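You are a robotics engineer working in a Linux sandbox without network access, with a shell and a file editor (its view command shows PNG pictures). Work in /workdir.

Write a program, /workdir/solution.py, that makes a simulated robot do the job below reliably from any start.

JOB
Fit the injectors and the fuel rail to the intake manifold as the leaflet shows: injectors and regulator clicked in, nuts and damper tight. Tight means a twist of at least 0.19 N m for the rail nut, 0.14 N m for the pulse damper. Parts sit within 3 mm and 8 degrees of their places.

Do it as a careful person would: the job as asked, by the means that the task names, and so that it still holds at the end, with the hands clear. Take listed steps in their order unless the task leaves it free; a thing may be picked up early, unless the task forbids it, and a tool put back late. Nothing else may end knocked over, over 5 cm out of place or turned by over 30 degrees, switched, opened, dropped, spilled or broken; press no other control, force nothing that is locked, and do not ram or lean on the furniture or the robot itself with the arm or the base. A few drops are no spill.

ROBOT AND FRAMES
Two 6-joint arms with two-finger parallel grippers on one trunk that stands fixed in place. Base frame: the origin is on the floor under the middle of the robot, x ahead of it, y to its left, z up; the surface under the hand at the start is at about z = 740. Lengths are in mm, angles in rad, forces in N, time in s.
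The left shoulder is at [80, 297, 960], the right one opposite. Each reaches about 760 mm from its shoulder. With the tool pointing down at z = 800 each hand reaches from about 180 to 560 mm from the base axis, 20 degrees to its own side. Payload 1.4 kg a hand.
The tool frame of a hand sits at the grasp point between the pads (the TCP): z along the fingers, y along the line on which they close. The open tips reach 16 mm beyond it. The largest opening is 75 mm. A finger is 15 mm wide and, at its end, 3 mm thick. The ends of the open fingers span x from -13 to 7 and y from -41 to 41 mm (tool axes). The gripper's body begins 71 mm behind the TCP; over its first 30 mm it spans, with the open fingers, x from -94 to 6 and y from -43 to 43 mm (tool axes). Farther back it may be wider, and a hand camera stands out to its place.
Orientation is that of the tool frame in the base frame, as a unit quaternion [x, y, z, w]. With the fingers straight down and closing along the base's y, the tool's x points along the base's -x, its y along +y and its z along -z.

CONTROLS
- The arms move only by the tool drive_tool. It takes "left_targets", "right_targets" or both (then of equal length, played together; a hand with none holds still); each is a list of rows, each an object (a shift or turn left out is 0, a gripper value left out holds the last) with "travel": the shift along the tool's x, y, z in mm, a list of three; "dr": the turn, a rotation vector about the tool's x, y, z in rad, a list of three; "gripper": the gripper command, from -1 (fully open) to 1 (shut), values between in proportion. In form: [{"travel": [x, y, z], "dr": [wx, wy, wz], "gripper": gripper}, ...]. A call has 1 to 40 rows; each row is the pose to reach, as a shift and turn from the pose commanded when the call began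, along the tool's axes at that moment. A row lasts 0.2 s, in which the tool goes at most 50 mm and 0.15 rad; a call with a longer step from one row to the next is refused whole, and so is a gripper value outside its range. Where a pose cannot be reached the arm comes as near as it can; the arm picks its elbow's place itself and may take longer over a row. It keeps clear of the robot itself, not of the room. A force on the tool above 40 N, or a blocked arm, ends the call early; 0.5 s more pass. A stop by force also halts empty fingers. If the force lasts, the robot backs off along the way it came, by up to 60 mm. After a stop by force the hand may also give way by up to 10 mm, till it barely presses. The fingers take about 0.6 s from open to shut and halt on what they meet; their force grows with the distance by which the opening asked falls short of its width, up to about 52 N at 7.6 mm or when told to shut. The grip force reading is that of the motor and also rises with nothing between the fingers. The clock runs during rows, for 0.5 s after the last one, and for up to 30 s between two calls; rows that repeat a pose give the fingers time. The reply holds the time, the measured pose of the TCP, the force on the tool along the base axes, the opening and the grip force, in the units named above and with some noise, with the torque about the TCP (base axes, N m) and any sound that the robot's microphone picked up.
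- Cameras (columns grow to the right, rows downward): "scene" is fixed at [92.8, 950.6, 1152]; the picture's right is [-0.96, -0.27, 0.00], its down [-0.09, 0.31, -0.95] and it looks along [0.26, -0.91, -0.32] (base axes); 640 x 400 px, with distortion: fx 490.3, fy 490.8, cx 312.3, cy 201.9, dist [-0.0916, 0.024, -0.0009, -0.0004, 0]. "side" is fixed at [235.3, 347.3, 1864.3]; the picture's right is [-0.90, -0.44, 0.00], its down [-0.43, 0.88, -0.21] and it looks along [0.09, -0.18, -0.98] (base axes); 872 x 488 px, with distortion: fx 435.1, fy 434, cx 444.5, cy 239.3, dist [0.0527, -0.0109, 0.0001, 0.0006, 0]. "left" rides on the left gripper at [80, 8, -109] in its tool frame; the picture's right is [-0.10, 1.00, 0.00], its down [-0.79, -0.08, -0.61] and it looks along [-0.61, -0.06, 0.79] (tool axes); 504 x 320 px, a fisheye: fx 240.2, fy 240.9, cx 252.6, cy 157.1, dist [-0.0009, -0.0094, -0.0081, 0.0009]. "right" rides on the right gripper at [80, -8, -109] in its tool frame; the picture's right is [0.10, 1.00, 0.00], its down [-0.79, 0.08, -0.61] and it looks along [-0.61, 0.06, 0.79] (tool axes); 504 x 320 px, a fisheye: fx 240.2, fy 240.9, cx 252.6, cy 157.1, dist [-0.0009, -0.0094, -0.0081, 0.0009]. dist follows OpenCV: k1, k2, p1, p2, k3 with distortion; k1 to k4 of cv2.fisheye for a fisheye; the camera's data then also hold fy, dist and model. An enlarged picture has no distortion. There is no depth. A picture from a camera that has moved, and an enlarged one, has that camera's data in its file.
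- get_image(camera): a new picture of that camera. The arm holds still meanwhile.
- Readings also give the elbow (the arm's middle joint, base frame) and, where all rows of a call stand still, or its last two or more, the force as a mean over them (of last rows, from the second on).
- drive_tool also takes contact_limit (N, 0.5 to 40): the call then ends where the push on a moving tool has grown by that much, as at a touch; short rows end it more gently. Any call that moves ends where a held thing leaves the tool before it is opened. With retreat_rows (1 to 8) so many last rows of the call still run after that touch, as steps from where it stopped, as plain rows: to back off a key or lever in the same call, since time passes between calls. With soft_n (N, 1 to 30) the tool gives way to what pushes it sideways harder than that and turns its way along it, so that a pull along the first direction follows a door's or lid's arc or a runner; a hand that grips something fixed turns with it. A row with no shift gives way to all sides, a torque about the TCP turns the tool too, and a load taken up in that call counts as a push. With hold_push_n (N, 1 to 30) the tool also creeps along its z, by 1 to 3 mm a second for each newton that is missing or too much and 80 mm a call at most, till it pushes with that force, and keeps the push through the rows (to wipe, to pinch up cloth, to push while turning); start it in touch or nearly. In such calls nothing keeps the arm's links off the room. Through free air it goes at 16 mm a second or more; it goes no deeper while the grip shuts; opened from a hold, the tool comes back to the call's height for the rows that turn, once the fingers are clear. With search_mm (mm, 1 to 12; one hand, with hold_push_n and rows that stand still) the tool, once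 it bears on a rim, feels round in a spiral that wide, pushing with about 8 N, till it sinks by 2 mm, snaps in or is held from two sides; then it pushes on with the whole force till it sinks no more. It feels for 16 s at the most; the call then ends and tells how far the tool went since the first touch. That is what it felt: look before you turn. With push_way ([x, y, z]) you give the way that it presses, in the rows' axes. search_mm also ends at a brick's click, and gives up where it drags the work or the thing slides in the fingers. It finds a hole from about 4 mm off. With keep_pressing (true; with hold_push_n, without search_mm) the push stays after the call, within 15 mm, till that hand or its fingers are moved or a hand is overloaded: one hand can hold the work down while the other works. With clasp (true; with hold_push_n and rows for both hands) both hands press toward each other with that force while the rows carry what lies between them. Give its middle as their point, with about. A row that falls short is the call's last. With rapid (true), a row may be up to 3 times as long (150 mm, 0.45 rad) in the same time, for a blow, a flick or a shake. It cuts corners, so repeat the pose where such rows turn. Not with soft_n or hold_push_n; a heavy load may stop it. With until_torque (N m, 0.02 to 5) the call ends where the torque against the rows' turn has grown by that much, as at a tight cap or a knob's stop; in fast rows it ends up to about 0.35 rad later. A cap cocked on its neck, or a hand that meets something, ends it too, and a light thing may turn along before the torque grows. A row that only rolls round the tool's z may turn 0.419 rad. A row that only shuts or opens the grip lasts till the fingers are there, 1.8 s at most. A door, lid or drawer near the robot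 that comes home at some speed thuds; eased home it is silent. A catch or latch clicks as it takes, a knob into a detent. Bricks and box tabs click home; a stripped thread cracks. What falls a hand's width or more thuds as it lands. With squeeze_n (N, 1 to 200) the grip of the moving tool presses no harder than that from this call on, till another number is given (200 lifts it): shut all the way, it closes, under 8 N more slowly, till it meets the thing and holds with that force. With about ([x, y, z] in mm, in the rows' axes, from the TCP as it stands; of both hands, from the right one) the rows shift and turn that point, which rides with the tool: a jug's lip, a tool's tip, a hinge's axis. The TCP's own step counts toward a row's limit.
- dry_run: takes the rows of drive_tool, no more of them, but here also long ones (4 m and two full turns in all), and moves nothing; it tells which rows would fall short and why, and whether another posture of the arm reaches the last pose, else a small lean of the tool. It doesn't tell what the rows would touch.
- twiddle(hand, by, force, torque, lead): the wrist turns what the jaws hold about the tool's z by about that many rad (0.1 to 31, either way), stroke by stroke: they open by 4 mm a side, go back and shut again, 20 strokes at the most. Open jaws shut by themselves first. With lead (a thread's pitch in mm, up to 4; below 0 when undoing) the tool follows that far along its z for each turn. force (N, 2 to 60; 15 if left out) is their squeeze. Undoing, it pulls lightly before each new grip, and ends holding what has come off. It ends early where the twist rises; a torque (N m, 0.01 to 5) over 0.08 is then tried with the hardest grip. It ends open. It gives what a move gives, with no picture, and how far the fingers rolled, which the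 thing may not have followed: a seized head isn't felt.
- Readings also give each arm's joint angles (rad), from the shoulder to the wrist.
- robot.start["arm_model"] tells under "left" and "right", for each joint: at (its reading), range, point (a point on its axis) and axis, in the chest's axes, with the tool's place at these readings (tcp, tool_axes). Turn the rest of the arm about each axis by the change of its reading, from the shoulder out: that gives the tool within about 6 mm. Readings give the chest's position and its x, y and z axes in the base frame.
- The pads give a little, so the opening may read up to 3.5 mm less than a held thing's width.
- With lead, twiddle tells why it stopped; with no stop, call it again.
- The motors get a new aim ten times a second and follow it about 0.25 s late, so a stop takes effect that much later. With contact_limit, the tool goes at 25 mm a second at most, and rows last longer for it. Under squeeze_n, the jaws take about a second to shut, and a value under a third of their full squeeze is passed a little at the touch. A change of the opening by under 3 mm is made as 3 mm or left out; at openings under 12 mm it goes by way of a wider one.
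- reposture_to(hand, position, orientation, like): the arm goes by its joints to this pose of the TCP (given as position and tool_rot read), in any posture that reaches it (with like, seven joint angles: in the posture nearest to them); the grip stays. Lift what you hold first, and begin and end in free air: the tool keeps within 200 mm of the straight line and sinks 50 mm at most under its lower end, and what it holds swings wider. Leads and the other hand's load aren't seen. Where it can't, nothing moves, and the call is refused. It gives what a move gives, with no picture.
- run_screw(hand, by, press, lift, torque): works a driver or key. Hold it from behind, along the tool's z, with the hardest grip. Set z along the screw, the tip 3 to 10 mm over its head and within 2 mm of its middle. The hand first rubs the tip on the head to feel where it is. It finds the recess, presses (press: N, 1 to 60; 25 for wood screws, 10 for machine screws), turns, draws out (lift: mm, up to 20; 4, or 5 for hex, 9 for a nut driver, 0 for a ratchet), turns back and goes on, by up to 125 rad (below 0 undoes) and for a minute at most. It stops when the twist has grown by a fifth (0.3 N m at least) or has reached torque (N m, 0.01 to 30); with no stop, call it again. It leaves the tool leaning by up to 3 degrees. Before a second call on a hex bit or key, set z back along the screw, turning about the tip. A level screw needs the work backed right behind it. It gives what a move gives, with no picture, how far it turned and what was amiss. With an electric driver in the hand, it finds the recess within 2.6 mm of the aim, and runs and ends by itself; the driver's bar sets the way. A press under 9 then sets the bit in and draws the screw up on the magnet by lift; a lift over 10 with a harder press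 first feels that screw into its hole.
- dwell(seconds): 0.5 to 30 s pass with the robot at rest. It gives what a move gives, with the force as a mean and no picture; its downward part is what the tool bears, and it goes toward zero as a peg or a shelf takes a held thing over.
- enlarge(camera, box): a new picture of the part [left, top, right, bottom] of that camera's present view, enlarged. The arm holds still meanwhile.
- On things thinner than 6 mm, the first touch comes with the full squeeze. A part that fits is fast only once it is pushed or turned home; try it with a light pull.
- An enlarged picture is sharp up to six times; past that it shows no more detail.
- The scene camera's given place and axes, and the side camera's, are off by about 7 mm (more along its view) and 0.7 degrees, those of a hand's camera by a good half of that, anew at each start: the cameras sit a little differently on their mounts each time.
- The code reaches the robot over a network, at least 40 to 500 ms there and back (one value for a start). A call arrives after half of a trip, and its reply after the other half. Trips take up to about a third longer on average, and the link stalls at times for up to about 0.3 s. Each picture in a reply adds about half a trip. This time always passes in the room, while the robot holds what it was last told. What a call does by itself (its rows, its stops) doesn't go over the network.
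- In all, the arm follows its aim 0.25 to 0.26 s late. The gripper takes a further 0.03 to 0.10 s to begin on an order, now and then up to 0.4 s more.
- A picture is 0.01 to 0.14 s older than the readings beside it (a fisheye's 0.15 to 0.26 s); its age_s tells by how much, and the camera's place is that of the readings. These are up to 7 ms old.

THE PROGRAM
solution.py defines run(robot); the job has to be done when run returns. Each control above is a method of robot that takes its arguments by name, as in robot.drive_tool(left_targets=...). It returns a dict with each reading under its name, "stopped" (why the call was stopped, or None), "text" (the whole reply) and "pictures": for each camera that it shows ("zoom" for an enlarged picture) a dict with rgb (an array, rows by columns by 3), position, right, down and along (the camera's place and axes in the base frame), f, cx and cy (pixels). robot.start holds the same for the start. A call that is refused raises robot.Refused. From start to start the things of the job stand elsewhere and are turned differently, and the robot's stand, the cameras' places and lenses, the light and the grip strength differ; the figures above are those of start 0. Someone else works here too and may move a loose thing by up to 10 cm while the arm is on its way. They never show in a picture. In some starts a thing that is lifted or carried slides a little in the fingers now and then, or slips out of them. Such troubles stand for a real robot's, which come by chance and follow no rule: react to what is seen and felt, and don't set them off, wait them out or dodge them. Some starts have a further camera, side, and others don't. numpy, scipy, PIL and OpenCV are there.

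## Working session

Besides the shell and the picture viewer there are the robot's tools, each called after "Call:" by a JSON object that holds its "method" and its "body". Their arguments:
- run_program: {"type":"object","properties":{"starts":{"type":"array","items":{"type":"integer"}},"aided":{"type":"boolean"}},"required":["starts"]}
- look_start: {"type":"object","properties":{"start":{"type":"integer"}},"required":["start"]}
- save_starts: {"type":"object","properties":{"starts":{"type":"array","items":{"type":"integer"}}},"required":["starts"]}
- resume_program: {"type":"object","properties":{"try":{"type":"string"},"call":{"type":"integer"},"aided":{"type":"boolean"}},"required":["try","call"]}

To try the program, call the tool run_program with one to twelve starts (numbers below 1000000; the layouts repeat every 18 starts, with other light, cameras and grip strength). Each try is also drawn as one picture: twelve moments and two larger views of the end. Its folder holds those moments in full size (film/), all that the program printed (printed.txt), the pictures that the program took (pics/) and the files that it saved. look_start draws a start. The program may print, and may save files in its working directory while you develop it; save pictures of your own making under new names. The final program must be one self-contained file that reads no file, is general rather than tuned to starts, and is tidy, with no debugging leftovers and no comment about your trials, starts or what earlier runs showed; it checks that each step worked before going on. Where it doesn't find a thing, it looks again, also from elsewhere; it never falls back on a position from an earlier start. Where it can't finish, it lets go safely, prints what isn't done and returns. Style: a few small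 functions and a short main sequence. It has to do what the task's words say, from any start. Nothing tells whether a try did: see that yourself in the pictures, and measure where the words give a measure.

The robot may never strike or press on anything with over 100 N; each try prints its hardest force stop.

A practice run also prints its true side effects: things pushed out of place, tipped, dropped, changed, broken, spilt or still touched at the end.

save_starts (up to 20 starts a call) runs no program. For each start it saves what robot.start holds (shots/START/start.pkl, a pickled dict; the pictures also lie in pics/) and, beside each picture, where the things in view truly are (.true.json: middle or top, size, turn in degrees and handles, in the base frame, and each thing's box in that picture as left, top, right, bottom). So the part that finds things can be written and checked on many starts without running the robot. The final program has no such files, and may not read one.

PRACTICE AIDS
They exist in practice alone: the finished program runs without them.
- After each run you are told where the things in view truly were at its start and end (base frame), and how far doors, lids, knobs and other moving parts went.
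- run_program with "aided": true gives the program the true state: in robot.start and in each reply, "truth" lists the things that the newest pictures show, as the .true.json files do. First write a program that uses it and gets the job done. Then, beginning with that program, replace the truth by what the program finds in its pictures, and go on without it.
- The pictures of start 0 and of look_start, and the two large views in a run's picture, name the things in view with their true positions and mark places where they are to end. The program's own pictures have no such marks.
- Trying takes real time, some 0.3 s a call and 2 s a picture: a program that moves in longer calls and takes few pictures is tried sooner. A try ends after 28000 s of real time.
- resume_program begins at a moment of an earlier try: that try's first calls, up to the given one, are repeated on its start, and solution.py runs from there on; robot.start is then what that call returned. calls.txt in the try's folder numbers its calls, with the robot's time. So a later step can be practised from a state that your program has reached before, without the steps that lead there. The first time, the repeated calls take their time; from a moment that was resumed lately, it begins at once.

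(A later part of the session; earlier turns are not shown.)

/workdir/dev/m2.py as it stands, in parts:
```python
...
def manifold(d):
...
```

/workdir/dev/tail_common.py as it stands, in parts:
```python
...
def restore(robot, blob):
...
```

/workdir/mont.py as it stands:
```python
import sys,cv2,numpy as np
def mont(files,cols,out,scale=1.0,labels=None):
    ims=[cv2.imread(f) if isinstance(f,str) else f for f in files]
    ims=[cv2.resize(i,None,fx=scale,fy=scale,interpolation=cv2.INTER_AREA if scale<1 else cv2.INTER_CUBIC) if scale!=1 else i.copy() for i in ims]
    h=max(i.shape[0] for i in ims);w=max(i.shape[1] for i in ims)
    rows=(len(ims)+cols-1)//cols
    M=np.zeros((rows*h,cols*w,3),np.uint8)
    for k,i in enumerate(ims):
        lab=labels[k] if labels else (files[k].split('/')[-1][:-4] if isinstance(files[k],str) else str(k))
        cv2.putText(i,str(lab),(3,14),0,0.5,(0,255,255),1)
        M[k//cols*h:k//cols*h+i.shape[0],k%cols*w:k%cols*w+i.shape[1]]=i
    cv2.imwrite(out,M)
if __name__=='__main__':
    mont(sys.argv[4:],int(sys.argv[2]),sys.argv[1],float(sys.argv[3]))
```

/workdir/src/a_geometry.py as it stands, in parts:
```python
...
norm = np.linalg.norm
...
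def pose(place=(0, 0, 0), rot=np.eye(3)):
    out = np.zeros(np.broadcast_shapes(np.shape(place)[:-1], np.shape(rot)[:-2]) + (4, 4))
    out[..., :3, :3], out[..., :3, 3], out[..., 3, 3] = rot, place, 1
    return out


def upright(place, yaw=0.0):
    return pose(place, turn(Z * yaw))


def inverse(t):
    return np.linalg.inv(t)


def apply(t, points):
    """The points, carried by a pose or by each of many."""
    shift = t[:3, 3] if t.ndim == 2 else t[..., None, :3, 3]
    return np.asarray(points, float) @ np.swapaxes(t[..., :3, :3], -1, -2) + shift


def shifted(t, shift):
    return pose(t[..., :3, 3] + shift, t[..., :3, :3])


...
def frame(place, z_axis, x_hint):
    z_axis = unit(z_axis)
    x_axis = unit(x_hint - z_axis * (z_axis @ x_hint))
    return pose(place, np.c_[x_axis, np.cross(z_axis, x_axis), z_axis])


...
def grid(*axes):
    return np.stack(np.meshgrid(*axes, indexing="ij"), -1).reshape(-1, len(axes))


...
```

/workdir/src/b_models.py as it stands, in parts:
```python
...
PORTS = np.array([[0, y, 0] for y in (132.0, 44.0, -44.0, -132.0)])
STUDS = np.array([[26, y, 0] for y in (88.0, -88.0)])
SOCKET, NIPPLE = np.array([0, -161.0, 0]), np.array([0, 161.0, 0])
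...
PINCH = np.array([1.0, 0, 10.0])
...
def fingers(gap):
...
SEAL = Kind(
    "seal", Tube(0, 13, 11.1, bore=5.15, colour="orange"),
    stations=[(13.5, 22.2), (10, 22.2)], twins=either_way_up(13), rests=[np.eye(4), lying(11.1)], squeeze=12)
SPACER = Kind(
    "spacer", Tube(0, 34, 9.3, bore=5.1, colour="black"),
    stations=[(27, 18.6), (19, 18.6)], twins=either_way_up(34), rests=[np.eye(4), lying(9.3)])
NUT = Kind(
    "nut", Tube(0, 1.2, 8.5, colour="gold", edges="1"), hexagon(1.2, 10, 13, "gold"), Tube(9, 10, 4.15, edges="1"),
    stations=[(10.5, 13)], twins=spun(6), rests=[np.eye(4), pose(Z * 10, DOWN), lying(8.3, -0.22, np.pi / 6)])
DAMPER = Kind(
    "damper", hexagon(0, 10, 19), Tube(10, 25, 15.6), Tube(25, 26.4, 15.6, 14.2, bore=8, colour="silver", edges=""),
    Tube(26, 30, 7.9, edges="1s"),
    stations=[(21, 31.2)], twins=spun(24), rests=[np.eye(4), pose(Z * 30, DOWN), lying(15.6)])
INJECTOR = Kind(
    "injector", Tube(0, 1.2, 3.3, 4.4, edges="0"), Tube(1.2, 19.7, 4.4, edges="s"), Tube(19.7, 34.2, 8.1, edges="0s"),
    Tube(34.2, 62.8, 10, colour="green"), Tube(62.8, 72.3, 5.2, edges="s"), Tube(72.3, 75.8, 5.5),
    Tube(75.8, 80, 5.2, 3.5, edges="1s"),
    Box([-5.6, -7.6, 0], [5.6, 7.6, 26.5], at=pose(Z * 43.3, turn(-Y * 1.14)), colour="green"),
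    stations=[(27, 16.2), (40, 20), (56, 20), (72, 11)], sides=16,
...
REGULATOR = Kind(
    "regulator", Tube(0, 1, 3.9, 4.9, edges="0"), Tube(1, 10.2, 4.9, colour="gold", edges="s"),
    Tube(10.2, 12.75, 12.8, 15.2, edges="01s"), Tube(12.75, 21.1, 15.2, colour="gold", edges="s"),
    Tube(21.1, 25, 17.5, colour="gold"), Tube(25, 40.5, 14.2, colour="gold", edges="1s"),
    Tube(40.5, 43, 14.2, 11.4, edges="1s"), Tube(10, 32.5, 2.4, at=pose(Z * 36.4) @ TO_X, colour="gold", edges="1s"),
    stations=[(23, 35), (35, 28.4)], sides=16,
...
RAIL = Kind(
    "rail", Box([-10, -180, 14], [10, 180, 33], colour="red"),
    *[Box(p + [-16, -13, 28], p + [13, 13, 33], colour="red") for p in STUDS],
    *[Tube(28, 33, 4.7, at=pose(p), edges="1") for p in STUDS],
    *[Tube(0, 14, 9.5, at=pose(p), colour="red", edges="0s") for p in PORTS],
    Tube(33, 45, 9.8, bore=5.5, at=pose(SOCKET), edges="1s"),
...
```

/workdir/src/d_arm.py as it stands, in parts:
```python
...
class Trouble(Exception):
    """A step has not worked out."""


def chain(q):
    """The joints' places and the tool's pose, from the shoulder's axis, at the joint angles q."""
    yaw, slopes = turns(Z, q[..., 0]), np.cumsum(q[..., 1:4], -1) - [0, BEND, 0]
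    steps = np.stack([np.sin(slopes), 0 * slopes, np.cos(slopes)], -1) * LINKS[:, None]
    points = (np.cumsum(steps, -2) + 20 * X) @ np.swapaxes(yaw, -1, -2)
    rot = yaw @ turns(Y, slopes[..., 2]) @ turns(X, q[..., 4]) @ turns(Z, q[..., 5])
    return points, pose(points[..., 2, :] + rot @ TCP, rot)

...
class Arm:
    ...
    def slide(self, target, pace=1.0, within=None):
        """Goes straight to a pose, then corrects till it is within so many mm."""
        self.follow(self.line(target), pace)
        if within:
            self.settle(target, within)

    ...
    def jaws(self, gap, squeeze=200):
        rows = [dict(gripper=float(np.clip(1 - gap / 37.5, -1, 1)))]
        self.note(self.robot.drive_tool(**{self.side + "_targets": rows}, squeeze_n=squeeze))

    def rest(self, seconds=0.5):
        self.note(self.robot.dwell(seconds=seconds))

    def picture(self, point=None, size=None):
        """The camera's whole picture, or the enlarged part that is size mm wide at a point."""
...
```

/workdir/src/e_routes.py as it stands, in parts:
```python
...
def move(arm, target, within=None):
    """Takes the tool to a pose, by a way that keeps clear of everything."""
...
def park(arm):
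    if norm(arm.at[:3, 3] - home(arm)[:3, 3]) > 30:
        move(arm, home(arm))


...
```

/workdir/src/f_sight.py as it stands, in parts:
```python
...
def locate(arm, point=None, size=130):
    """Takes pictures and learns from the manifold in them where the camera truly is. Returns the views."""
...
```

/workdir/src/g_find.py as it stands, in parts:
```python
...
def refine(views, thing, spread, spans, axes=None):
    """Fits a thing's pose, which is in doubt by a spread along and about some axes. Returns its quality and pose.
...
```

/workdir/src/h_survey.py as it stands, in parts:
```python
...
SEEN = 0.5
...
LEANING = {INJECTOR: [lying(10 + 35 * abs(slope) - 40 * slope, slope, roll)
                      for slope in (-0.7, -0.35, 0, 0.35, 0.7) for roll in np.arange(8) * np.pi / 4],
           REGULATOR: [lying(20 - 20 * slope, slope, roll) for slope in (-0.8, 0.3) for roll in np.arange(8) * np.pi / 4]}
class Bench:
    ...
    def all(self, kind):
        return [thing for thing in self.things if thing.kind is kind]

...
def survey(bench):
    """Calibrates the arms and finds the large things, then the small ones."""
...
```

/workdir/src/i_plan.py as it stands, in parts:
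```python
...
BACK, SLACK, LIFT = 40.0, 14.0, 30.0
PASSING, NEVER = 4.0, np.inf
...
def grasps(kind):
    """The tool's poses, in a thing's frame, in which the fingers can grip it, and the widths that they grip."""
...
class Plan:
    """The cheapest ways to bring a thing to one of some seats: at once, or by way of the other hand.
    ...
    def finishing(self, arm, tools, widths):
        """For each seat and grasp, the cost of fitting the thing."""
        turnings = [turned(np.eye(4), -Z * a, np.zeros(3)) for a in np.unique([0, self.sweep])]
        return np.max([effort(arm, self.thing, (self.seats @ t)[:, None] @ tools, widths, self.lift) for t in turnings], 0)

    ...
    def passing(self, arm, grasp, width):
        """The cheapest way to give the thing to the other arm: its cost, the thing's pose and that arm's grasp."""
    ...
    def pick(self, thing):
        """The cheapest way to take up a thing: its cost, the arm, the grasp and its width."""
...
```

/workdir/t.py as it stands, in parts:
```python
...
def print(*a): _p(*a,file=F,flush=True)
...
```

Call:
{"method": "run_program", "body": {"starts": [0,2,5,9,15,16]}}

```text
start 0: the program ran to its end; ended at 239 s after 129 calls; force stops 0; side effects: none; picture: runs/011_start0/film.png
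truly, at the start (base frame, mm): injector seal middle [427.0, 391.0, 772.0], turned -90.0 degrees; injector seal middle [452.0, 359.0, 772.0], turned -90.0 degrees; injector seal middle [428.0, 327.0, 772.0], turned -90.0 degrees; injector seal middle [452.0, 295.0, 772.0], turned -90.0 degrees; rail spacer middle [319.0, -248.0, 783.0], turned -103.0 degrees; rail spacer middle [308.0, -297.0, 783.0], turned -103.0 degrees; fuel rail middle [314.0, 38.0, 777.0], turned -90.0 degrees; fuel injector middle [364.0, 306.0, 749.0], turned -13.0 degrees; fuel injector middle [533.0, 253.0, 749.0], turned -42.0 degrees; fuel injector middle [297.0, 401.0, 749.0], turned -86.0 degrees; fuel injector middle [378.0, 73.0, 753.0], turned -173.0 degrees; rail nut middle [377.0, -261.0, 771.0], turned -103.0 degrees; rail nut middle [366.0, -310.0, 771.0], turned -103.0 degrees; pressure regulator middle [573.0, -301.0, 758.0], turned 25.0 degrees; pulse damper middle [328.0, -346.0, 781.0], turned -103.0 degrees; yellow nut driver middle [441.0, -365.0, 808.0], turned -103.0 degrees
truly, at the end (base frame, mm): injector seal middle [427.0, 391.0, 772.0], turned -90.0 degrees; injector seal middle [452.0, 359.0, 772.0], turned -90.0 degrees; injector seal middle [428.0, 327.0, 772.0], turned -90.0 degrees; injector seal middle [452.0, 295.0, 772.0], turned -90.0 degrees; rail spacer middle [319.0, -248.0, 783.0], turned -103.0 degrees; rail spacer middle [308.0, -297.0, 783.0], turned -103.0 degrees; fuel rail middle [314.0, 38.0, 777.0], turned -90.0 degrees; fuel injector middle [364.0, 306.0, 749.0], turned -13.0 degrees; fuel injector middle [533.0, 253.0, 749.0], turned -42.0 degrees; fuel injector middle [297.0, 401.0, 749.0], turned -86.0 degrees; fuel injector middle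 [378.0, 73.0, 753.0], turned -173.0 degrees; rail nut middle [377.0, -261.0, 771.0], turned -103.0 degrees; rail nut middle [366.0, -310.0, 771.0], turned -103.0 degrees; pressure regulator middle [573.0, -301.0, 758.0], turned 25.0 degrees; pulse damper middle [328.0, -346.0, 781.0], turned -103.0 degrees; number three inlet cap middle [383.0, 560.0, 762.0], turned -90.0 degrees
{'seal': 4, 'injector': 4, 'spacer': 2, 'nut': 2, 'regulator': 1, 'damper': 1, 'rail': 1, 'nut driver': 1} 129

start 2: the program ran to its end; ended at 205 s after 125 calls; force stops 0; side effects: none; picture: runs/011_start2/film.png
truly, at the start (base frame, mm): injector seal middle [490.0, 398.0, 772.0], turned -90.0 degrees; injector seal middle [514.0, 366.0, 772.0], turned -90.0 degrees; injector seal middle [490.0, 334.0, 772.0], turned -90.0 degrees; injector seal middle [514.0, 302.0, 772.0], turned -90.0 degrees; rail spacer middle [492.0, -224.0, 783.0], turned -90.0 degrees; rail spacer middle [492.0, -274.0, 783.0], turned -90.0 degrees; fuel rail middle [451.0, 80.0, 777.0], turned -95.0 degrees; fuel injector middle [666.0, 481.0, 749.0], turned 76.0 degrees; fuel injector middle [802.0, 445.0, 749.0], turned -67.0 degrees; fuel injector middle [528.0, 233.0, 760.0], turned 72.0 degrees; fuel injector middle [427.0, 424.0, 749.0], turned -8.0 degrees; rail nut middle [552.0, -224.0, 771.0], turned -90.0 degrees; rail nut middle [552.0, -274.0, 771.0], turned -90.0 degrees; pressure regulator middle [413.0, -177.0, 758.0], turned -179.0 degrees; pulse damper middle [522.0, -317.0, 781.0], turned -90.0 degrees; fittings board middle [567.0, -269.0, 753.0], turned -90.0 degrees
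truly, at the end (base frame, mm): injector seal middle [490.0, 398.0, 772.0], turned -90.0 degrees; injector seal middle [514.0, 366.0, 772.0], turned -90.0 degrees; injector seal middle [490.0, 334.0, 772.0], turned -90.0 degrees; injector seal middle [514.0, 302.0, 772.0], turned -90.0 degrees; rail spacer middle [492.0, -224.0, 783.0], turned -90.0 degrees; rail spacer middle [492.0, -274.0, 783.0], turned -90.0 degrees; fuel rail middle [451.0, 80.0, 777.0], turned -95.0 degrees; fuel injector middle [666.0, 481.0, 749.0], turned 76.0 degrees; fuel injector middle [802.0, 445.0, 749.0], turned -67.0 degrees; fuel injector middle [528.0, 233.0, 760.0], turned 72.0 degrees; fuel injector middle [427.0, 424.0, 749.0], turned -8.0 degrees; rail nut middle [552.0, -224.0, 771.0], turned -90.0 degrees; rail nut middle [552.0, -274.0, 771.0], turned -90.0 degrees; pressure regulator middle [413.0, -177.0, 758.0], turned -179.0 degrees; pulse damper middle [522.0, -317.0, 781.0], turned -90.0 degrees; injector rack middle [575.0, 350.0, 753.0], turned -90.0 degrees
{'seal': 4, 'injector': 4, 'spacer': 2, 'nut': 2, 'regulator': 1, 'damper': 1, 'rail': 1, 'nut driver': 1} 125

start 5: the program ran to its end; ended at 254 s after 141 calls; force stops 0; side effects: none; picture: runs/011_start5/film.png
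truly, at the start (base frame, mm): injector seal middle [340.0, 348.0, 772.0], turned -90.0 degrees; injector seal middle [364.0, 316.0, 772.0], turned -90.0 degrees; injector seal middle [340.0, 284.0, 772.0], turned -90.0 degrees; injector seal middle [364.0, 252.0, 772.0], turned -90.0 degrees; rail spacer middle [342.0, -255.0, 783.0], turned -90.0 degrees; rail spacer middle [342.0, -305.0, 783.0], turned -90.0 degrees; fuel rail middle [358.0, 6.0, 768.0], turned 85.0 degrees; fuel injector middle [578.0, 412.0, 749.0], turned -104.0 degrees; fuel injector middle [328.0, 391.0, 749.0], turned -98.0 degrees; fuel injector middle [491.0, 177.0, 755.0], turned 76.0 degrees; fuel injector middle [595.0, 276.0, 749.0], turned -11.0 degrees; rail nut middle [402.0, -255.0, 771.0], turned -90.0 degrees; rail nut middle [402.0, -305.0, 771.0], turned -90.0 degrees; pressure regulator middle [431.0, -411.0, 758.0], turned -174.0 degrees; pulse damper middle [371.0, -348.0, 781.0], turned -90.0 degrees; yellow nut driver middle [486.0, -342.0, 808.0], turned -90.0 degrees
truly, at the end (base frame, mm): injector seal middle [340.0, 348.0, 772.0], turned -90.0 degrees; injector seal middle [364.0, 316.0, 772.0], turned -90.0 degrees; injector seal middle [340.0, 284.0, 772.0], turned -90.0 degrees; injector seal middle [364.0, 252.0, 772.0], turned -90.0 degrees; rail spacer middle [342.0, -255.0, 783.0], turned -90.0 degrees; rail spacer middle [342.0, -305.0, 783.0], turned -90.0 degrees; fuel rail middle [358.0, 6.0, 768.0], turned 85.0 degrees; fuel injector middle [578.0, 412.0, 749.0], turned -104.0 degrees; fuel injector middle [328.0, 391.0, 749.0], turned -98.0 degrees; fuel injector middle [491.0, 177.0, 755.0], turned 76.0 degrees; fuel injector middle [595.0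, 276.0, 749.0], turned -11.0 degrees; rail nut middle [402.0, -255.0, 771.0], turned -90.0 degrees; rail nut middle [402.0, -305.0, 771.0], turned -90.0 degrees; pressure regulator middle [431.0, -411.0, 758.0], turned -174.0 degrees; pulse damper middle [371.0, -348.0, 781.0], turned -90.0 degrees; injector rack middle [425.0, 300.0, 753.0], turned -90.0 degrees
{'seal': 4, 'injector': 4, 'spacer': 2, 'nut': 2, 'regulator': 1, 'damper': 1, 'rail': 1, 'nut driver': 1} 141

start 9: the program ran to its end; ended at 274 s after 154 calls; force stops 0; side effects: none; picture: runs/011_start9/film.png
truly, at the start (base frame, mm): injector seal middle [503.0, 348.0, 772.0], turned -101.0 degrees; injector seal middle [520.0, 312.0, 772.0], turned -101.0 degrees; injector seal middle [491.0, 285.0, 772.0], turned -101.0 degrees; injector seal middle [508.0, 249.0, 772.0], turned -101.0 degrees; rail spacer middle [402.0, -336.0, 783.0], turned -109.0 degrees; rail spacer middle [385.0, -384.0, 783.0], turned -109.0 degrees; fuel rail middle [356.0, -8.0, 763.0], turned 81.0 degrees; fuel injector middle [383.0, 202.0, 749.0], turned -158.0 degrees; fuel injector middle [511.0, -37.0, 777.0], turned -89.0 degrees; fuel injector middle [576.0, 137.0, 755.0], turned 48.0 degrees; fuel injector middle [393.0, 345.0, 749.0], turned -158.0 degrees; rail nut middle [458.0, -356.0, 771.0], turned -109.0 degrees; rail nut middle [442.0, -403.0, 771.0], turned -109.0 degrees; pressure regulator middle [639.0, -349.0, 758.0], turned -7.0 degrees; pulse damper middle [400.0, -434.0, 781.0], turned -109.0 degrees; rail rest middle [334.0, 31.0, 754.0], turned -97.0 degrees
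truly, at the end (base frame, mm): injector seal middle [503.0, 348.0, 772.0], turned -101.0 degrees; injector seal middle [520.0, 312.0, 772.0], turned -101.0 degrees; injector seal middle [491.0, 285.0, 772.0], turned -101.0 degrees; injector seal middle [508.0, 249.0, 772.0], turned -101.0 degrees; rail spacer middle [402.0, -336.0, 783.0], turned -109.0 degrees; rail spacer middle [385.0, -384.0, 783.0], turned -109.0 degrees; fuel rail middle [356.0, -8.0, 763.0], turned 81.0 degrees; fuel injector middle [383.0, 202.0, 749.0], turned -158.0 degrees; fuel injector middle [511.0, -37.0, 777.0], turned -89.0 degrees; fuel injector middle [576.0, 137.0, 755.0], turned 48.0 degrees; fuel injector middle [393.0, 345.0, 749.0], turned -158.0 degrees; rail nut middle [458.0, -356.0, 771.0], turned -109.0 degrees; rail nut middle [442.0, -403.0, 771.0], turned -109.0 degrees; pressure regulator middle [639.0, -349.0, 758.0], turned -7.0 degrees; pulse damper middle [400.0, -434.0, 781.0], turned -109.0 degrees; rail rest middle [334.0, 31.0, 754.0], turned -97.0 degrees
{'seal': 4, 'injector': 4, 'spacer': 2, 'nut': 2, 'regulator': 1, 'damper': 0, 'rail': 1, 'nut driver': 1} 154

start 15: the program ran to its end; ended at 235 s after 133 calls; force stops 0; side effects: none; picture: runs/011_start15/film.png
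truly, at the start (base frame, mm): injector seal middle [475.0, 329.0, 772.0], turned -92.0 degrees; injector seal middle [498.0, 296.0, 772.0], turned -92.0 degrees; injector seal middle [473.0, 265.0, 772.0], turned -92.0 degrees; injector seal middle [496.0, 232.0, 772.0], turned -92.0 degrees; rail spacer middle [382.0, -319.0, 783.0], turned -89.0 degrees; rail spacer middle [382.0, -369.0, 783.0], turned -89.0 degrees; fuel rail middle [316.0, -72.0, 777.0], turned 94.0 degrees; fuel injector middle [447.0, 416.0, 749.0], turned 113.0 degrees; fuel injector middle [478.0, 161.0, 749.0], turned -106.0 degrees; fuel injector middle [417.0, 12.0, 750.0], turned -158.0 degrees; fuel injector middle [357.0, 289.0, 749.0], turned -135.0 degrees; rail nut middle [442.0, -318.0, 771.0], turned -89.0 degrees; rail nut middle [442.0, -368.0, 771.0], turned -89.0 degrees; pressure regulator middle [401.0, -477.0, 758.0], turned 35.0 degrees; pulse damper middle [413.0, -411.0, 781.0], turned -89.0 degrees; rail rest middle [334.0, -85.0, 754.0], turned -99.0 degrees
truly, at the end (base frame, mm): injector seal middle [475.0, 329.0, 772.0], turned -92.0 degrees; injector seal middle [498.0, 296.0, 772.0], turned -92.0 degrees; injector seal middle [473.0, 265.0, 772.0], turned -92.0 degrees; injector seal middle [496.0, 232.0, 772.0], turned -92.0 degrees; rail spacer middle [382.0, -319.0, 783.0], turned -89.0 degrees; rail spacer middle [382.0, -369.0, 783.0], turned -89.0 degrees; fuel rail middle [316.0, -72.0, 777.0], turned 94.0 degrees; fuel injector middle [447.0, 416.0, 749.0], turned 113.0 degrees; fuel injector middle [478.0, 161.0, 749.0], turned -106.0 degrees; fuel injector middle [417.0, 12.0, 750.0], turned -158.0 degrees; fuel injector middle [357.0, 289.0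, 749.0], turned -135.0 degrees; rail nut middle [442.0, -318.0, 771.0], turned -89.0 degrees; rail nut middle [442.0, -368.0, 771.0], turned -89.0 degrees; pressure regulator middle [401.0, -477.0, 758.0], turned 35.0 degrees; pulse damper middle [413.0, -411.0, 781.0], turned -89.0 degrees; injector rack middle [559.0, 278.0, 753.0], turned -92.0 degrees
{'seal': 4, 'injector': 4, 'spacer': 2, 'nut': 2, 'regulator': 1, 'damper': 1, 'rail': 1, 'nut driver': 1} 133

start 16: the program ran to its end; ended at 253 s after 135 calls; force stops 0; side effects: none; picture: runs/011_start16/film.png
truly, at the start (base frame, mm): injector seal middle [391.0, 428.0, 772.0], turned -87.0 degrees; injector seal middle [417.0, 397.0, 772.0], turned -87.0 degrees; injector seal middle [395.0, 364.0, 772.0], turned -87.0 degrees; injector seal middle [420.0, 334.0, 772.0], turned -87.0 degrees; rail spacer middle [403.0, -139.0, 783.0], turned -99.0 degrees; rail spacer middle [395.0, -188.0, 783.0], turned -99.0 degrees; fuel rail middle [393.0, 100.0, 777.0], turned -86.0 degrees; fuel injector middle [455.0, 252.0, 749.0], turned 161.0 degrees; fuel injector middle [697.0, 215.0, 750.0], turned 21.0 degrees; fuel injector middle [664.0, 382.0, 749.0], turned -83.0 degrees; fuel injector middle [648.0, 471.0, 749.0], turned 96.0 degrees; rail nut middle [462.0, -147.0, 771.0], turned -99.0 degrees; rail nut middle [455.0, -197.0, 771.0], turned -99.0 degrees; pressure regulator middle [534.0, -334.0, 758.0], turned -85.0 degrees; pulse damper middle [419.0, -235.0, 781.0], turned -99.0 degrees; yellow nut driver middle [533.0, -246.0, 808.0], turned -99.0 degrees
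truly, at the end (base frame, mm): injector seal middle [391.0, 428.0, 772.0], turned -87.0 degrees; injector seal middle [417.0, 397.0, 772.0], turned -87.0 degrees; injector seal middle [395.0, 364.0, 772.0], turned -87.0 degrees; injector seal middle [420.0, 334.0, 772.0], turned -87.0 degrees; rail spacer middle [403.0, -139.0, 783.0], turned -99.0 degrees; rail spacer middle [395.0, -188.0, 783.0], turned -99.0 degrees; fuel rail middle [393.0, 100.0, 777.0], turned -86.0 degrees; fuel injector middle [455.0, 252.0, 749.0], turned 161.0 degrees; fuel injector middle [697.0, 215.0, 750.0], turned 21.0 degrees; fuel injector middle [664.0, 382.0, 749.0], turned -83.0 degrees; fuel injector middle [648.0, 471.0, 749.0], turned 96.0 degrees; rail nut middle [462.0, -147.0, 771.0], turned -99.0 degrees; rail nut middle [455.0, -197.0, 771.0], turned -99.0 degrees; pressure regulator middle [534.0, -334.0, 758.0], turned -85.0 degrees; pulse damper middle [419.0, -235.0, 781.0], turned -99.0 degrees; injector rack middle [479.0, 385.0, 753.0], turned -87.0 degrees
{'seal': 4, 'injector': 3, 'spacer': 2, 'nut': 2, 'regulator': 1, 'damper': 1, 'rail': 1, 'nut driver': 1} 135
```

```bash
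cd /workdir && for s in 2 5 9 15 16; do echo == $s; grep -E "large|inspect (inj|reg|damper|nut d)|\] rail|\] leaf" runs/011_start$s/log.txt | cut -c1-125; done; python3 mont.py /tmp/a.png 8 0.45 runs/011_start{2,9,16,5}/ov/*insp_{inj,damp,reg}*
```

```text
== 2
[  76    72] large seal board 0.83
[  76    82] large fittings board 0.70
[  76    96] large rail 0.76
[  76   102] large rail rest 0.49
[  79   117] inspect nut driver [ 639. -315.  826.] 0.58 [  62.  -366.7   14.6] z[-0.02  0.01  1.  ] x[-1.   -0.01 -0.02]
[  88   125] inspect damper [ 525. -322.  783.] 0.61 [ -60.4 -367.4   21.8] z[0.02 0.   1.  ] x[-1.   -0.02  0.02]
[  94   164] inspect regulator [ 425. -179.  757.] 0.70 [-157.8 -247.2   17.3] z[-0.05  0.97 -0.23] x[-1.   -0.04  0.03]
[ 107   182] inspect injector [529. 228. 751.] 0.59 [ -8.2 175.5  23.9] z[-0.97  0.03 -0.23] x[-0.01 -1.   -0.07]
[ 113   189] inspect injector [800. 444. 751.] 0.60 [256.9 421.3  15.2] z[-0.93 -0.38 -0.  ] x[-0.37  0.92  0.1 ]
[ 119   198] inspect injector [682. 476. 751.] 0.64 [ 47.8 434.7  13.8] z[ 0.97 -0.25 -0.01] x[-0.25 -0.97  0.06]
[ 125   209] inspect injector [428. 418. 751.] 0.66 [-153.5  416.8   10.7] z[-0.13 -0.99  0.  ] x[-0.99  0.13  0.05]
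[ 125   209] rail [-140.3   31.    10.7] z[-0.  0.  1.] x[ 1.  -0.1  0. ]
[ 125   209] leaflet [263.2 -40.7  -1.4] z[0.07 0.01 1.  ] x[ 0.97  0.24 -0.07]
== 5
[  78    71] large seal board 0.78
[  78    81] large fittings board 0.72
[  78    93] large rail 0.72
[  78    98] large rail rest 0.75
[  81   108] inspect nut driver [ 465. -350.  832.] 0.61 [  61.4 -345.9   15.5] z[-0.01  0.01  1.  ] x[-1.   -0.   -0.01]
[  97   131] inspect damper [ 351. -355.  790.] 0.60 [ -59.7 -351.7   25.9] z[-0. -0.  1.] x[-1.   -0.07 -0.  ]
[ 101   139] inspect regulator [458. 260. 782.] 0.08 [ 49.4 234.1  52.9] z[ 0.01  1.   -0.05] x[-0.42  0.05  0.91]
[ 108   171] inspect regulator [ 417. -413.  757.] 0.62 [  10.4 -433.4   19.2] z[-0.12  0.97 -0.23] x[-0.99 -0.12  0.03]
[ 123   191] inspect injector [570. 264. 751.] 0.59 [176.  320.2  11.7] z[-0.21 -0.98  0.01] x[-0.98  0.21  0.03]
[ 129   201] inspect injector [486. 167. 756.] 0.64 [ 25.5 179.7  12.7] z[ 0.97 -0.25  0.03] x[-0.25 -0.97  0.04]
[ 135   209] inspect injector [551. 412. 751.] 0.60 [196.8 415.7  10.3] z[-0.97  0.24 -0.  ] x[0.24 0.97 0.09]
[ 141   218] inspect injector [300. 395. 751.] 0.62 [-59.1 396.3  11.8] z[-0.99  0.16  0.  ] x[0.15 0.98 0.09]
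[ 141   218] rail [-89.1   7.8  10.6] z[ 0.99 -0.1   0.04] x[-0.04 -0.01  1.  ]
[ 141   218] rail rest [-142.5    4.4   -0.3] z[0.01 0.   1.  ] x[-0.99 -0.15  0.01]
[ 141   218] leaflet [262.9 -72.7  -6.3] z[ 0.07 -0.02  1.  ] x[ 0.95 -0.31 -0.07]
== 9
[  77    72] large seal board 0.81
[  77    82] large fittings board 0.76
[  77    96] large rail 0.73
[  77   104] large rail rest 0.75
[  80   119] inspect nut driver [ 504. -473.  834.] 0.63 [  36.4 -423.6   17.2] z[-0.01  0.04  1.  ] x[-1.   -0.03 -0.01]
[  92   133] inspect damper [ 393. -441.  791.] 0.24 [ -57.  -394.3   36.4] z[-0.98  0.2   0.02] x[-0.01  0.01 -1.  ]
[  95   135] inspect damper [ 509. -381.  790.] 0.03 [  47.5 -335.5   24.5] z[-0. -0.  1.] x[-1.  0. -0.]
[ 101   175] inspect regulator [ 623. -359.  757.] 0.64 [ 157.7 -281.2   19.9] z[-0.12 -0.97 -0.22] x[ 0.99 -0.12 -0.01]
[ 116   190] inspect injector [578. 120. 756.] 0.59 [ 66.1 206.8  17.4] z[ 0.74 -0.67 -0.  ] x[-0.67 -0.74  0.06]
[ 126   222] inspect injector [530. -57. 756.] 0.39 [87.   9.6 18.5] z[-0.81  0.48 -0.32] x[-0.44 -0.87 -0.2 ]
[ 133   242] inspect injector [513. -39. 778.] 0.42 [84.  39.3 14.9] z[-0.98 -0.17  0.08] x[ 0.17 -0.98 -0.07]
[ 141   251] inspect injector [381. 207. 751.] 0.59 [-77.5 215.    8.3] z[-0.14  0.99  0.02] x[0.99 0.13 0.1 ]
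[ 147   259] inspect injector [389. 351. 751.] 0.57 [-59.  363.9  11.1] z[-0.37  0.93  0.  ] x[0.93 0.37 0.04]
[ 154   278] inspect injector [542. -30. 756.] 0.59 [ 48.4 -14.2   6.8] z[-0.04  0.69  0.73] x[ 1.   -0.01  0.07]
[ 154   278] rail [-105.2   38.6   -1.2] z[ 0.01 -0.    1.  ] x[-0.99  0.15  0.01]
[ 154   278] rail rest [-141.3   82.5   -2.2] z[ 0.   -0.01  1.  ] x[-0.99  0.12  0.  ]
[ 154   278] leaflet [271.8 -17.8  -8.3] z[0.05 0.02 1.  ] x[ 1.    0.04 -0.05]
== 15
[  76    68] large seal board 0.76
[  76    76] large fittings board 0.81
[  76    88] large rail 0.65
[  76    98] large rail rest 0.70
[  79   114] inspect nut driver [ 536. -406.  832.] 0.65 [  59.9 -357.8   18. ] z[-0.02  0.01  1.  ] x[-1.   -0.   -0.02]
[  90   123] inspect damper [ 422. -413.  790.] 0.56 [ -61.8 -364.4   24.8] z[-0.02  0.01  1.  ] x[-1.    0.01 -0.02]
[  93   126] inspect regulator [ 520. -314.  780.] 0.10 [  64.2 -238.4   47. ] z[-0.46 -0.84 -0.29] x[-0.54  0.    0.84]
[  96   139] inspect regulator [ 638. -422.  757.] 0.05 [ 124.9 -411.9   25.2] z[ 0.48  0.83 -0.29] x[-0.84  0.53  0.12]
[ 102   178] inspect regulator [ 404. -479.  757.] 0.72 [ -91.7 -418.    22.1] z[ 0.56 -0.8  -0.22] x[ 0.82  0.58 -0.02]
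[ 115   205] inspect injector [435.  22. 751.] 0.55 [-62.7  21.3   5.7] z[0.3  0.94 0.16] x[ 0.92 -0.33  0.19]
[ 121   226] inspect injector [481. 169. 751.] 0.55 [ 45.6 209.9  10.1] z[-0.96  0.27 -0.01] x[0.27 0.96 0.06]
[ 127   235] inspect injector [474. 417. 751.] 0.56 [-58.5 443.6  12.3] z[0.92 0.39 0.  ] x[ 0.39 -0.92  0.04]
[ 133   242] inspect injector [363. 300. 751.] 0.59 [-83.4 319.7   9.8] z[-0.71  0.71  0.01] x[0.71 0.7  0.08]
[ 133   242] rail [-146.3  -21.8   11.7] z[ 0.02 -0.    1.  ] x[-1.   -0.06  0.02]
[ 133   242] rail rest [-142.5  -35.6   -2.1] z[0. 0. 1.] x[ 0.99 -0.16  0.  ]
[ 133   242] leaflet [290.2  32.8   1. ] z[0.07 0.01 1.  ] x[ 0.97  0.23 -0.07]
== 16
[  76    71] large seal board 0.82
[  76    82] large fittings board 0.76
[  76    96] large rail 0.70
[  76   101] large rail rest 0.46
[  79   111] inspect nut driver [ 545. -247.  832.] 0.69 [  15.8 -346.2   11.6] z[-0.01  0.01  1.  ] x[-1.   -0.   -0.01]
[  88   122] inspect damper [ 431. -235.  790.] 0.62 [-108.8 -335.2   25.5] z[0.   0.01 1.  ] x[-1.  0.  0.]
[  94   169] inspect regulator [ 537. -323.  757.] 0.55 [  29.9 -424.8   19.2] z[-0.97 -0.11 -0.22] x[ 0.12 -0.99 -0.07]
[ 107   185] inspect injector [472. 263. 751.] 0.63 [-75.9 113.1   8.8] z[0.34 0.94 0.01] x[ 0.94 -0.34  0.06]
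[ 113   196] inspect injector [665. 382. 751.] 0.60 [178.2 298.7  11.7] z[-0.99 -0.12 -0.01] x[-0.12  0.99  0.11]
[ 119   203] inspect injector [674. 467. 751.] 0.63 [ 84.1 361.8  12.1] z[ 1.   0.1 -0. ] x[ 0.1  -0.99  0.08]
[ 125   213] inspect injector [730. 211. 751.] 0.20 [161.2 131.4  11.2] z[ 0.74 -0.67  0.03] x[ 0.67  0.73 -0.17]
[ 128   217] inspect injector [329. 437. 751.] 0.13 [-216.7  375.1    9. ] z[-0.11 -0.99  0.06] x[ 0.97 -0.12 -0.2 ]
[ 129   220] inspect injector [330. 530. 751.] 0.10 [-216.2  475.8    8.7] z[-0.11 -0.99  0.03] x[ 0.98 -0.11 -0.17]
[ 132   223] inspect injector [330. 586. 751.] 0.12 [-220.3  430.5   10.9] z[-0.01  1.    0.06] x[ 1.    0.01 -0.  ]
[ 135   226] inspect injector [329. 338. 751.] 0.11 [-245.8  282.8   11. ] z[ 0.86 -0.51 -0.09] x[ 0.48  0.84 -0.25]
[ 135   226] rail [-148.1   -0.7   10.6] z[-0.01 -0.    1.  ] x[1.   0.06 0.01]
[ 135   226] leaflet [294.8 247.6  -9.5] z[-0.01 -0.02  1.  ] x[ 0.96 -0.29  0.01]
```

View /tmp/a.png

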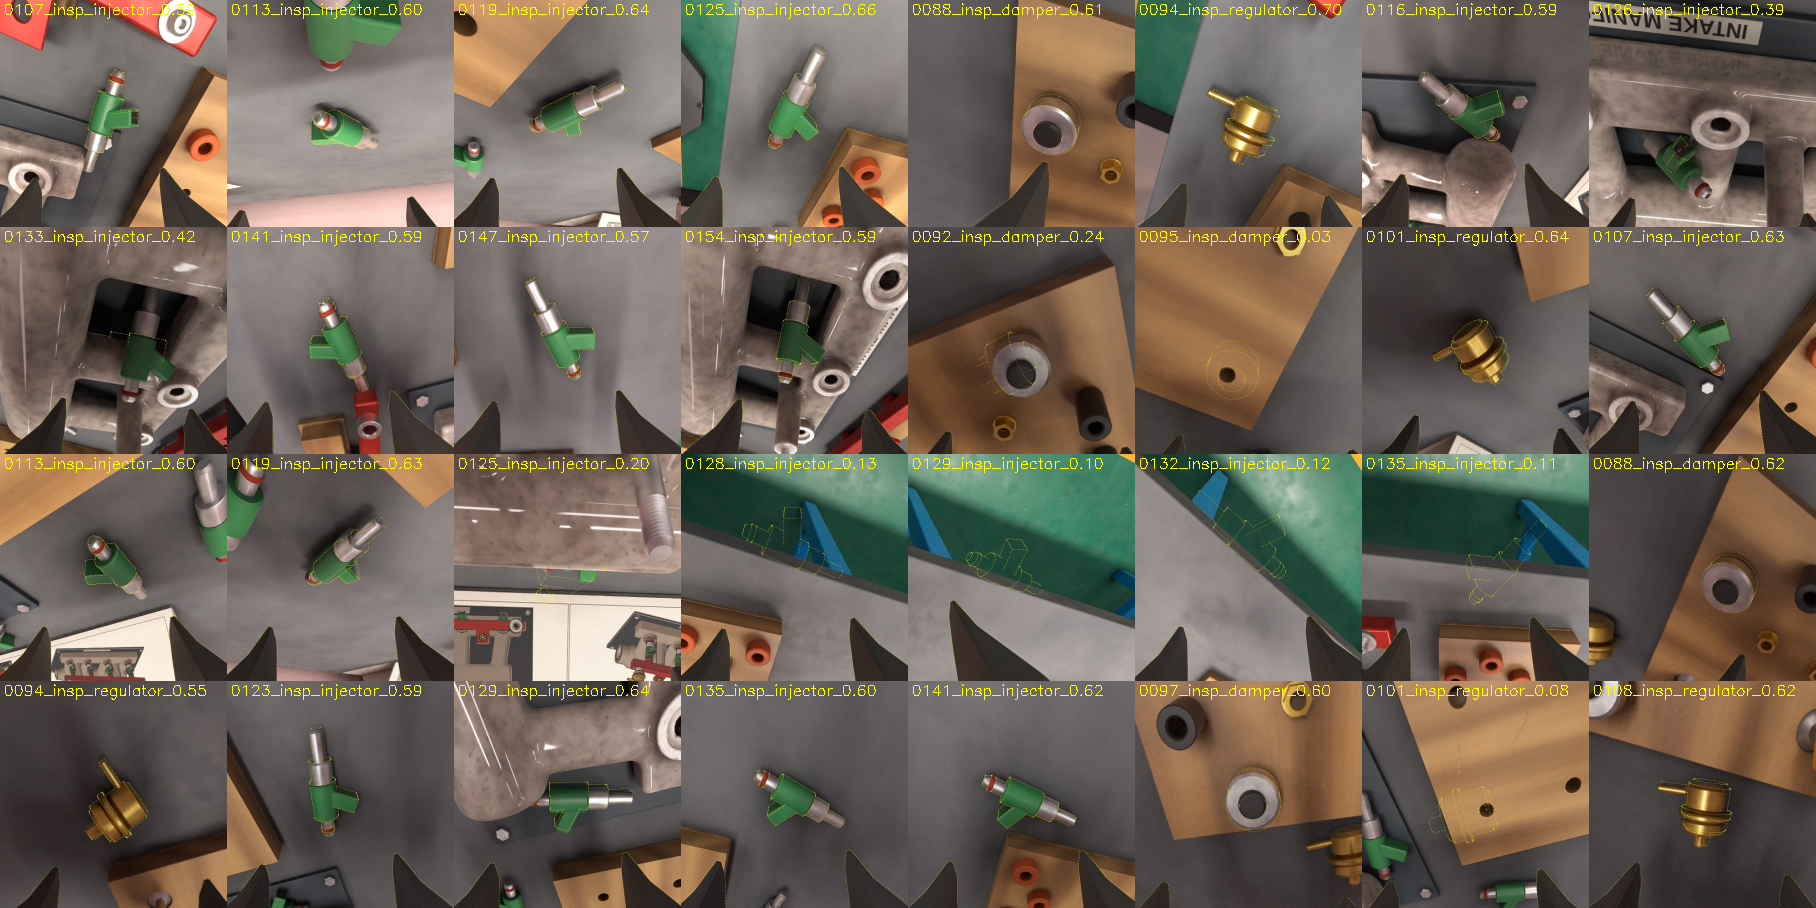

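```bash
cd /workdir && cat > src/j_handle.py <<'EOF'


# ---------------------------------------------------------------- taking and carrying

def pictures_of(arm, thing):
    arm.rest()
    if thing.kind is RAIL:
        return [arm.picture(), arm.picture(thing.middle, 150)]
    return [arm.picture(thing.middle, 2 * thing.shape.reach + 35)]


def look(arm, thing, doubt):
    """Measures a thing that the hand is about to grip, and which is in doubt by so many mm."""
    views, kind, before = pictures_of(arm, thing), thing.kind, thing.at
    slack = 0.05 if thing.arm or kind in LEANING else 0.012
    quality, at = refine(views, thing, [doubt] * 3 + [slack, slack, 0.06], [2 * doubt, doubt, 1.2])
    if quality < SEEN + 0.05:
        for shift in grid([-1, 1], [-1, 1], [0]) * doubt * 1.5:
            thing.put(shifted(before, shift))
            quality, at = max((quality, at), refine(views, thing, [doubt] * 3 + [0.08] * 3, [3 * doubt, doubt, 1.2]),
                              key=lambda found: found[0])
    thing.put(at if quality > SEEN - 0.1 else before)
    if quality <= SEEN - 0.1:
        raise Lost(thing)


def grip(arm, thing, grasp, width):
    """Shuts the fingers on a thing, looking at it on the way in."""
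    arm.jaws(width + SLACK)
    move(arm, thing.at @ grasp @ pose(-Z * BACK))
    for doubt, back in ((4, 14), (1.5, 0)):
        look(arm, thing, doubt)
        arm.slide(thing.at @ grasp @ pose(-Z * back), 0.5, 0.8)
    arm.jaws(0, thing.kind.squeeze)
    if not -5 < arm.gap - width < 3:
        let_go(arm, width)
        raise Trouble(f"the {arm.side} hand did not get the {thing.kind.name}")


def take(arm, thing, grasp, width):
    thing.arm, thing.hold, arm.load, arm.width = arm, inverse(grasp), thing, width


def let_go(arm, width):
    """Opens the fingers and draws the hand back."""
    if arm.load and arm.load.arm is arm:
        arm.load.rest, arm.load.arm = arm.load.at, None
    arm.load = None
    arm.jaws(width + SLACK)
    arm.slide(arm.at @ pose(-Z * BACK), 0.6)


def check_hold(arm, views=None):
    """Measures how the thing sits in the fingers."""
    thing = arm.load
    views = views or pictures_of(arm, thing)
    spine = (thing.at @ thing.kind.spine)[:3, 2]
    axes = frame(apply(arm.at, PINCH), spine, np.cross(arm.at[:3, 1], spine))
    quality, at = refine(views, thing, [1.2, 0.4, 1.2, 0.02, 0.05, 0.08], [4, 2, 0.8], axes)
    thing.hold = inverse(arm.at) @ at
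    return quality


def pick_up(arm, thing, grasp, width):
    park(arm.other)
    grip(arm, thing, grasp, width)
    take(arm, thing, grasp, width)
    arm.slide(shifted(arm.at, Z * LIFT), 0.4)
    check_hold(arm)


def hand_over(arm, place, grasp, width):
    thing = arm.load
    move(arm, place @ inverse(thing.hold))
    check_hold(arm)
    grip(arm.other, thing, grasp, width)
    take(arm.other, thing, grasp, width)
    let_go(arm, arm.width)
    park(arm)
    check_hold(arm.other)


def line_up(arm, seat, entry):
    """Brings the held thing over its seat, to just above the height at which it enters."""
    thing = arm.load
    park(arm.other)
    move(arm, shifted(seat, Z * (entry + 20)) @ inverse(thing.hold))
    for height in (entry + 5, entry + 2):
        _, views = locate(arm, (thing.middle + seat[:3, 3] + Z * entry) / 2, min(2 * thing.shape.reach + 60, 150))
        check_hold(arm, views[1:] if thing.kind is not RAIL else views)
        arm.slide(shifted(seat, Z * height) @ inverse(thing.hold), 0.5, 0.4)


def set_down(arm, place):
    line_up(arm, place, 0)
    arm.slide(shifted(place, -Z * 0.5) @ inverse(arm.load.hold), 0.3)
    let_go(arm, arm.width)


def fetch(bench, things, seats, entry, sweep=0.0):
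    """Gets one of the things into a hand that can fit it to one of the seats. Returns that arm and seat."""
    plan = Plan(bench, things[0], seats, entry + 20, sweep)
    for _ in range(7):
        arm = next((thing.arm for thing in things if thing.arm), None)
        if arm is None:
            (cost, arm, grasp, width), thing = min(((plan.pick(thing), thing) for thing in things), key=lambda way: way[0][0])
            if cost == NEVER:
                break
            plan.thing, things = thing, [thing]
            pick_up(arm, thing, grasp, width)
        grasp = inverse(arm.load.hold)
        costs = plan.finishing(arm, grasp[None], arm.width)[:, 0]
        onward, place, taking = plan.passing(arm, grasp, arm.width) if costs.min() > PASSING else (NEVER, None, None)
        if costs.min() < onward:
            return arm, plan.seats[costs.argmin()]
        if onward == NEVER:
            break
        if taking is None:
            set_down(arm, place)
        else:
            hand_over(arm, place, plan.tools[taking], plan.widths[taking])
    raise Trouble(f"there is no way to bring the {plan.kind.name} to its place")
EOF
python3 - <<'EOF'
p='/workdir/src/b_models.py';s=open(p).read()
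s+='''
    def put(self, at):
        """Takes note that the thing is seen at a pose."""
        if self.arm:
            self.arm.at = at @ inverse(self.hold)
        else:
            self.rest = at
'''
open(p,'w').write(s)
p='/workdir/src/d_arm.py';s=open(p).read()
s=s.replace('''    """A step has not worked out."""
''','''    """A step has not worked out."""


class Lost(Trouble):
    """A thing is not where it should be."""

    def __init__(self, thing):
        super().__init__(f"the {thing.kind.name} is not where it was")
        self.thing = thing
''')
open(p,'w').write(s)
EOF
cat > dev/plan1.py <<'EOF'
from lib import *
import time
os.chdir('/tmp');exec(open('/workdir/dev/tail_common.py').read())
def load(f): return restore(None,open(f,'rb').read())
def seats_of(b,kind):
    M=b.manifold.at
    P={SEAL:[pose(p+Z*42.5) for p in PORTS],INJECTOR:[pose(p+Z*30.8) for p in PORTS],SPACER:[pose(p+Z*97) for p in STUDS],RAIL:[pose(Z*103)],NUT:[pose(p+Z*147) for p in STUDS],
       REGULATOR:[upright(SOCKET+Z*138,-np.pi/2)],DAMPER:[pose(NIPPLE+Z*149)]}[kind]
    return M@np.array(P)
def desc(kind,g):
    g=inverse(kind.spine)@g;p=apply(g,PINCH);return f'h{p[2]:.0f} t{np.arccos(-g[2,2]):.2f}'
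def job(f):
    b=load(f);out=f[14:27]+'\n'
    for kind,entry in((SEAL,5),(INJECTOR,20),(SPACER,51),(RAIL,17),(NUT,1),(REGULATOR,10),(DAMPER,1)):
        seats=seats_of(b,kind);out+=f' {kind.name[:6]}({len(grasps(kind)[0])}):'
        while len(seats):
            things=[t for t in b.all(kind) if not t.fitted]
            if not things: break
            t0=time.time();plan=Plan(b,things[0],seats,entry+20,1.05*(kind in(NUT,DAMPER)))
            (cost,arm,g,w),thing=min(((plan.pick(t),t) for t in things),key=lambda x:x[0][0]);plan.thing=thing
            if cost==NEVER: out+=f' NONE(fin {[round(v.min(),1) for v in plan.finish.values()]})';break
            out+=f' [{cost:.1f} '
            for _ in range(4):
                out+=f'{arm.side[0]} {desc(kind,g)} '
                c=plan.finishing(arm,g[None],w)[:,0];on,place,tk=plan.passing(arm,g,w) if c.min()>PASSING else (NEVER,0,0)
                if c.min()<on: break
                if tk is None: thing.rest=place;_,arm,g,w=plan.pick(thing);out+='_'
                else: arm,g,w=arm.other,plan.tools[tk],plan.widths[tk];out+='>'
            seat=plan.seats[c.argmin()];thing.rest=seat;thing.fitted=True
            seats=seats[norm(seats[:,:2,3]-seat[:2,3],axis=1)>5];out+=f'{time.time()-t0:.0f}s]'
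        out+='\n'
    print(out,end='',flush=True)
if __name__=='__main__':
    import multiprocessing as mp
    cv2.setNumThreads(1);F=sorted(glob.glob('/workdir/runs/'+sys.argv[1]+'/st/*survey.pkl'));mp.Pool(2).map(job,F,1)
EOF
cd dev; time OMP_NUM_THREADS=1 python3 plan1.py '011*'
```

```text
011_start0/st
 seal(22): [1.9 l h14 t0.00 3s] [1.9 l h14 t0.00 2s] [2.1 l h14 t0.00 1s] [3.0 l h13 t0.45 1s]
 inject(537): [6.3 l h27 t1.50 >r h72 t0.30 5s] [6.5 l h27 t1.50 >r h72 t0.30 4s] [8.1 r h27 t1.50 >l h72 t0.30 2s] [9.9 l h27 t1.20 >r h72 t0.60 2s]
 spacer(22): [2.1 r h27 t0.15 2s] [3.5 r h27 t0.45 1s]
 rail(96): [1.0 r h-18 t1.80 0s]
 nut(11): [1.9 r h11 t0.15 1s] [2.8 r h10 t0.60 1s]
 regula(390): [8.9 r h23 t1.80 >l h35 t0.90 2s]
 damper(11): [2.4 r h21 t0.75 1s]
011_start15/s
 seal(22): [2.2 l h14 t0.00 3s] [2.5 l h14 t0.15 2s] [3.1 l h14 t0.60 1s] [4.1 l h14 t0.75 1s]
 inject(537): [6.5 l h27 t1.50 >r h72 t0.30 8s] [6.6 l h27 t2.10 >r h72 t0.30 7s] [7.1 l h72 t1.20 6s] [7.3 l h27 t1.20 >r h72 t0.60 3s]
 spacer(22): [2.9 r h27 t0.45 2s] [3.5 r h27 t0.60 1s]
 rail(96): [2.7 r h-18 t1.80 0s]
 nut(11): [2.0 r h10 t0.30 1s] NONE(fin [np.float64(1.3), np.float64(1.5)])
 regula(390): [15.2 r h23 t1.80 >l h23 t2.70 >r h35 t0.60 3s]
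 damper(11): [2.4 r h21 t0.75 1s]
011_start16/s
 seal(22): [2.2 l h14 t0.00 2s] [2.3 l h14 t0.00 1s] [2.8 l h14 t0.15 1s] [3.4 l h13 t0.45 0s]
 inject(537): [7.8 l h27 t2.10 >r h72 t0.60 4s] [8.8 l h27 t2.10 >r h72 t0.60 3s] [11.9 l h72 t0.90 >r h27 t2.10 >l h72 t0.30 2s]
 spacer(22): [3.3 l h27 t0.45 2s] [3.5 l h27 t0.90 1s]
 rail(96): [1.9 l h18 t0.90 0s]
 nut(11): [3.1 l h10 t0.60 1s] [3.2 r h10 t0.75 0s]
 regula(390): [9.6 r h23 t1.50 >l h35 t0.90 2s]
 damper(11): [2.4 l h21 t0.75 0s]
011_start2/st
 seal(22): [2.8 l h13 t0.45 2s] [2.9 l h13 t0.45 1s] [3.2 l h14 t0.60 1s] [3.9 l h14 t0.75 1s]
 inject(537): [7.0 l h27 t1.20 >r h72 t0.60 5s] [7.7 l h27 t1.20 >r h72 t0.60 3s] [8.0 l h27 t2.40 >r h72 t0.90 2s] NONE(fin [np.float64(0.8), np.float64(2.4)])
 spacer(22): [3.5 r h27 t0.90 1s] [3.9 r h27 t1.05 1s]
 rail(96): [9.5 l h-18 t1.50 >r h18 t1.50 1s]
 nut(11): [3.1 r h10 t0.75 1s] [9.0 r h11 t0.15 _l h10 t0.60 1s]
 regula(390): [10.8 r h23 t1.80 >l h35 t0.90 2s]
 damper(11): [6.8 r h21 t0.00 _l h21 t0.60 5s]
011_start5/st
 seal(22): [1.8 l h14 t0.00 3s] [1.9 l h14 t0.00 2s] [2.1 l h14 t0.00 1s] [3.1 l h13 t0.45 1s]
 inject(537): [6.2 l h27 t1.50 >r h72 t0.00 5s] [7.0 l h27 t1.20 >r h72 t0.30 5s] [7.5 l h27 t1.20 >r h72 t0.30 4s] [9.8 l h27 t2.10 >r h72 t0.60 2s]
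 spacer(22): [2.1 r h27 t0.15 2s] [3.4 r h27 t0.60 1s]
 rail(96): [12.3 l h18 t1.80 >r h-18 t1.80 >l h18 t0.90 1s]
 nut(11): [1.8 r h11 t0.15 1s] [2.7 r h10 t0.60 1s]
 regula(390): [7.7 r h23 t1.80 >l h35 t0.90 2s]
 damper(11): [2.3 r h21 t0.75 1s]
011_start9/st
 seal(22): [2.0 l h14 t0.00 3s] [2.6 l h14 t0.00 2s] [3.1 l h14 t0.60 1s] [4.0 l h14 t0.90 0s]
 inject(537): [2.2 l h72 t0.60 5s] [6.2 l h27 t1.50 >r h72 t0.30 5s] [6.6 l h27 t2.10 >r h72 t0.00 4s] [7.9 l h27 t1.20 >r h72 t0.30 3s]
 spacer(22): [2.3 r h27 t0.15 1s] [3.3 r h27 t0.60 1s]
 rail(96): [3.2 r h0 t1.80 0s]
 nut(11): [1.9 r h10 t0.30 1s] [2.6 r h10 t0.60 0s]
 regula(390): [11.4 r h23 t1.80 >l h35 t0.90 1s]
 damper(11):
real	1m34.733s
user	2m45.333s
sys	0m2.586s
```

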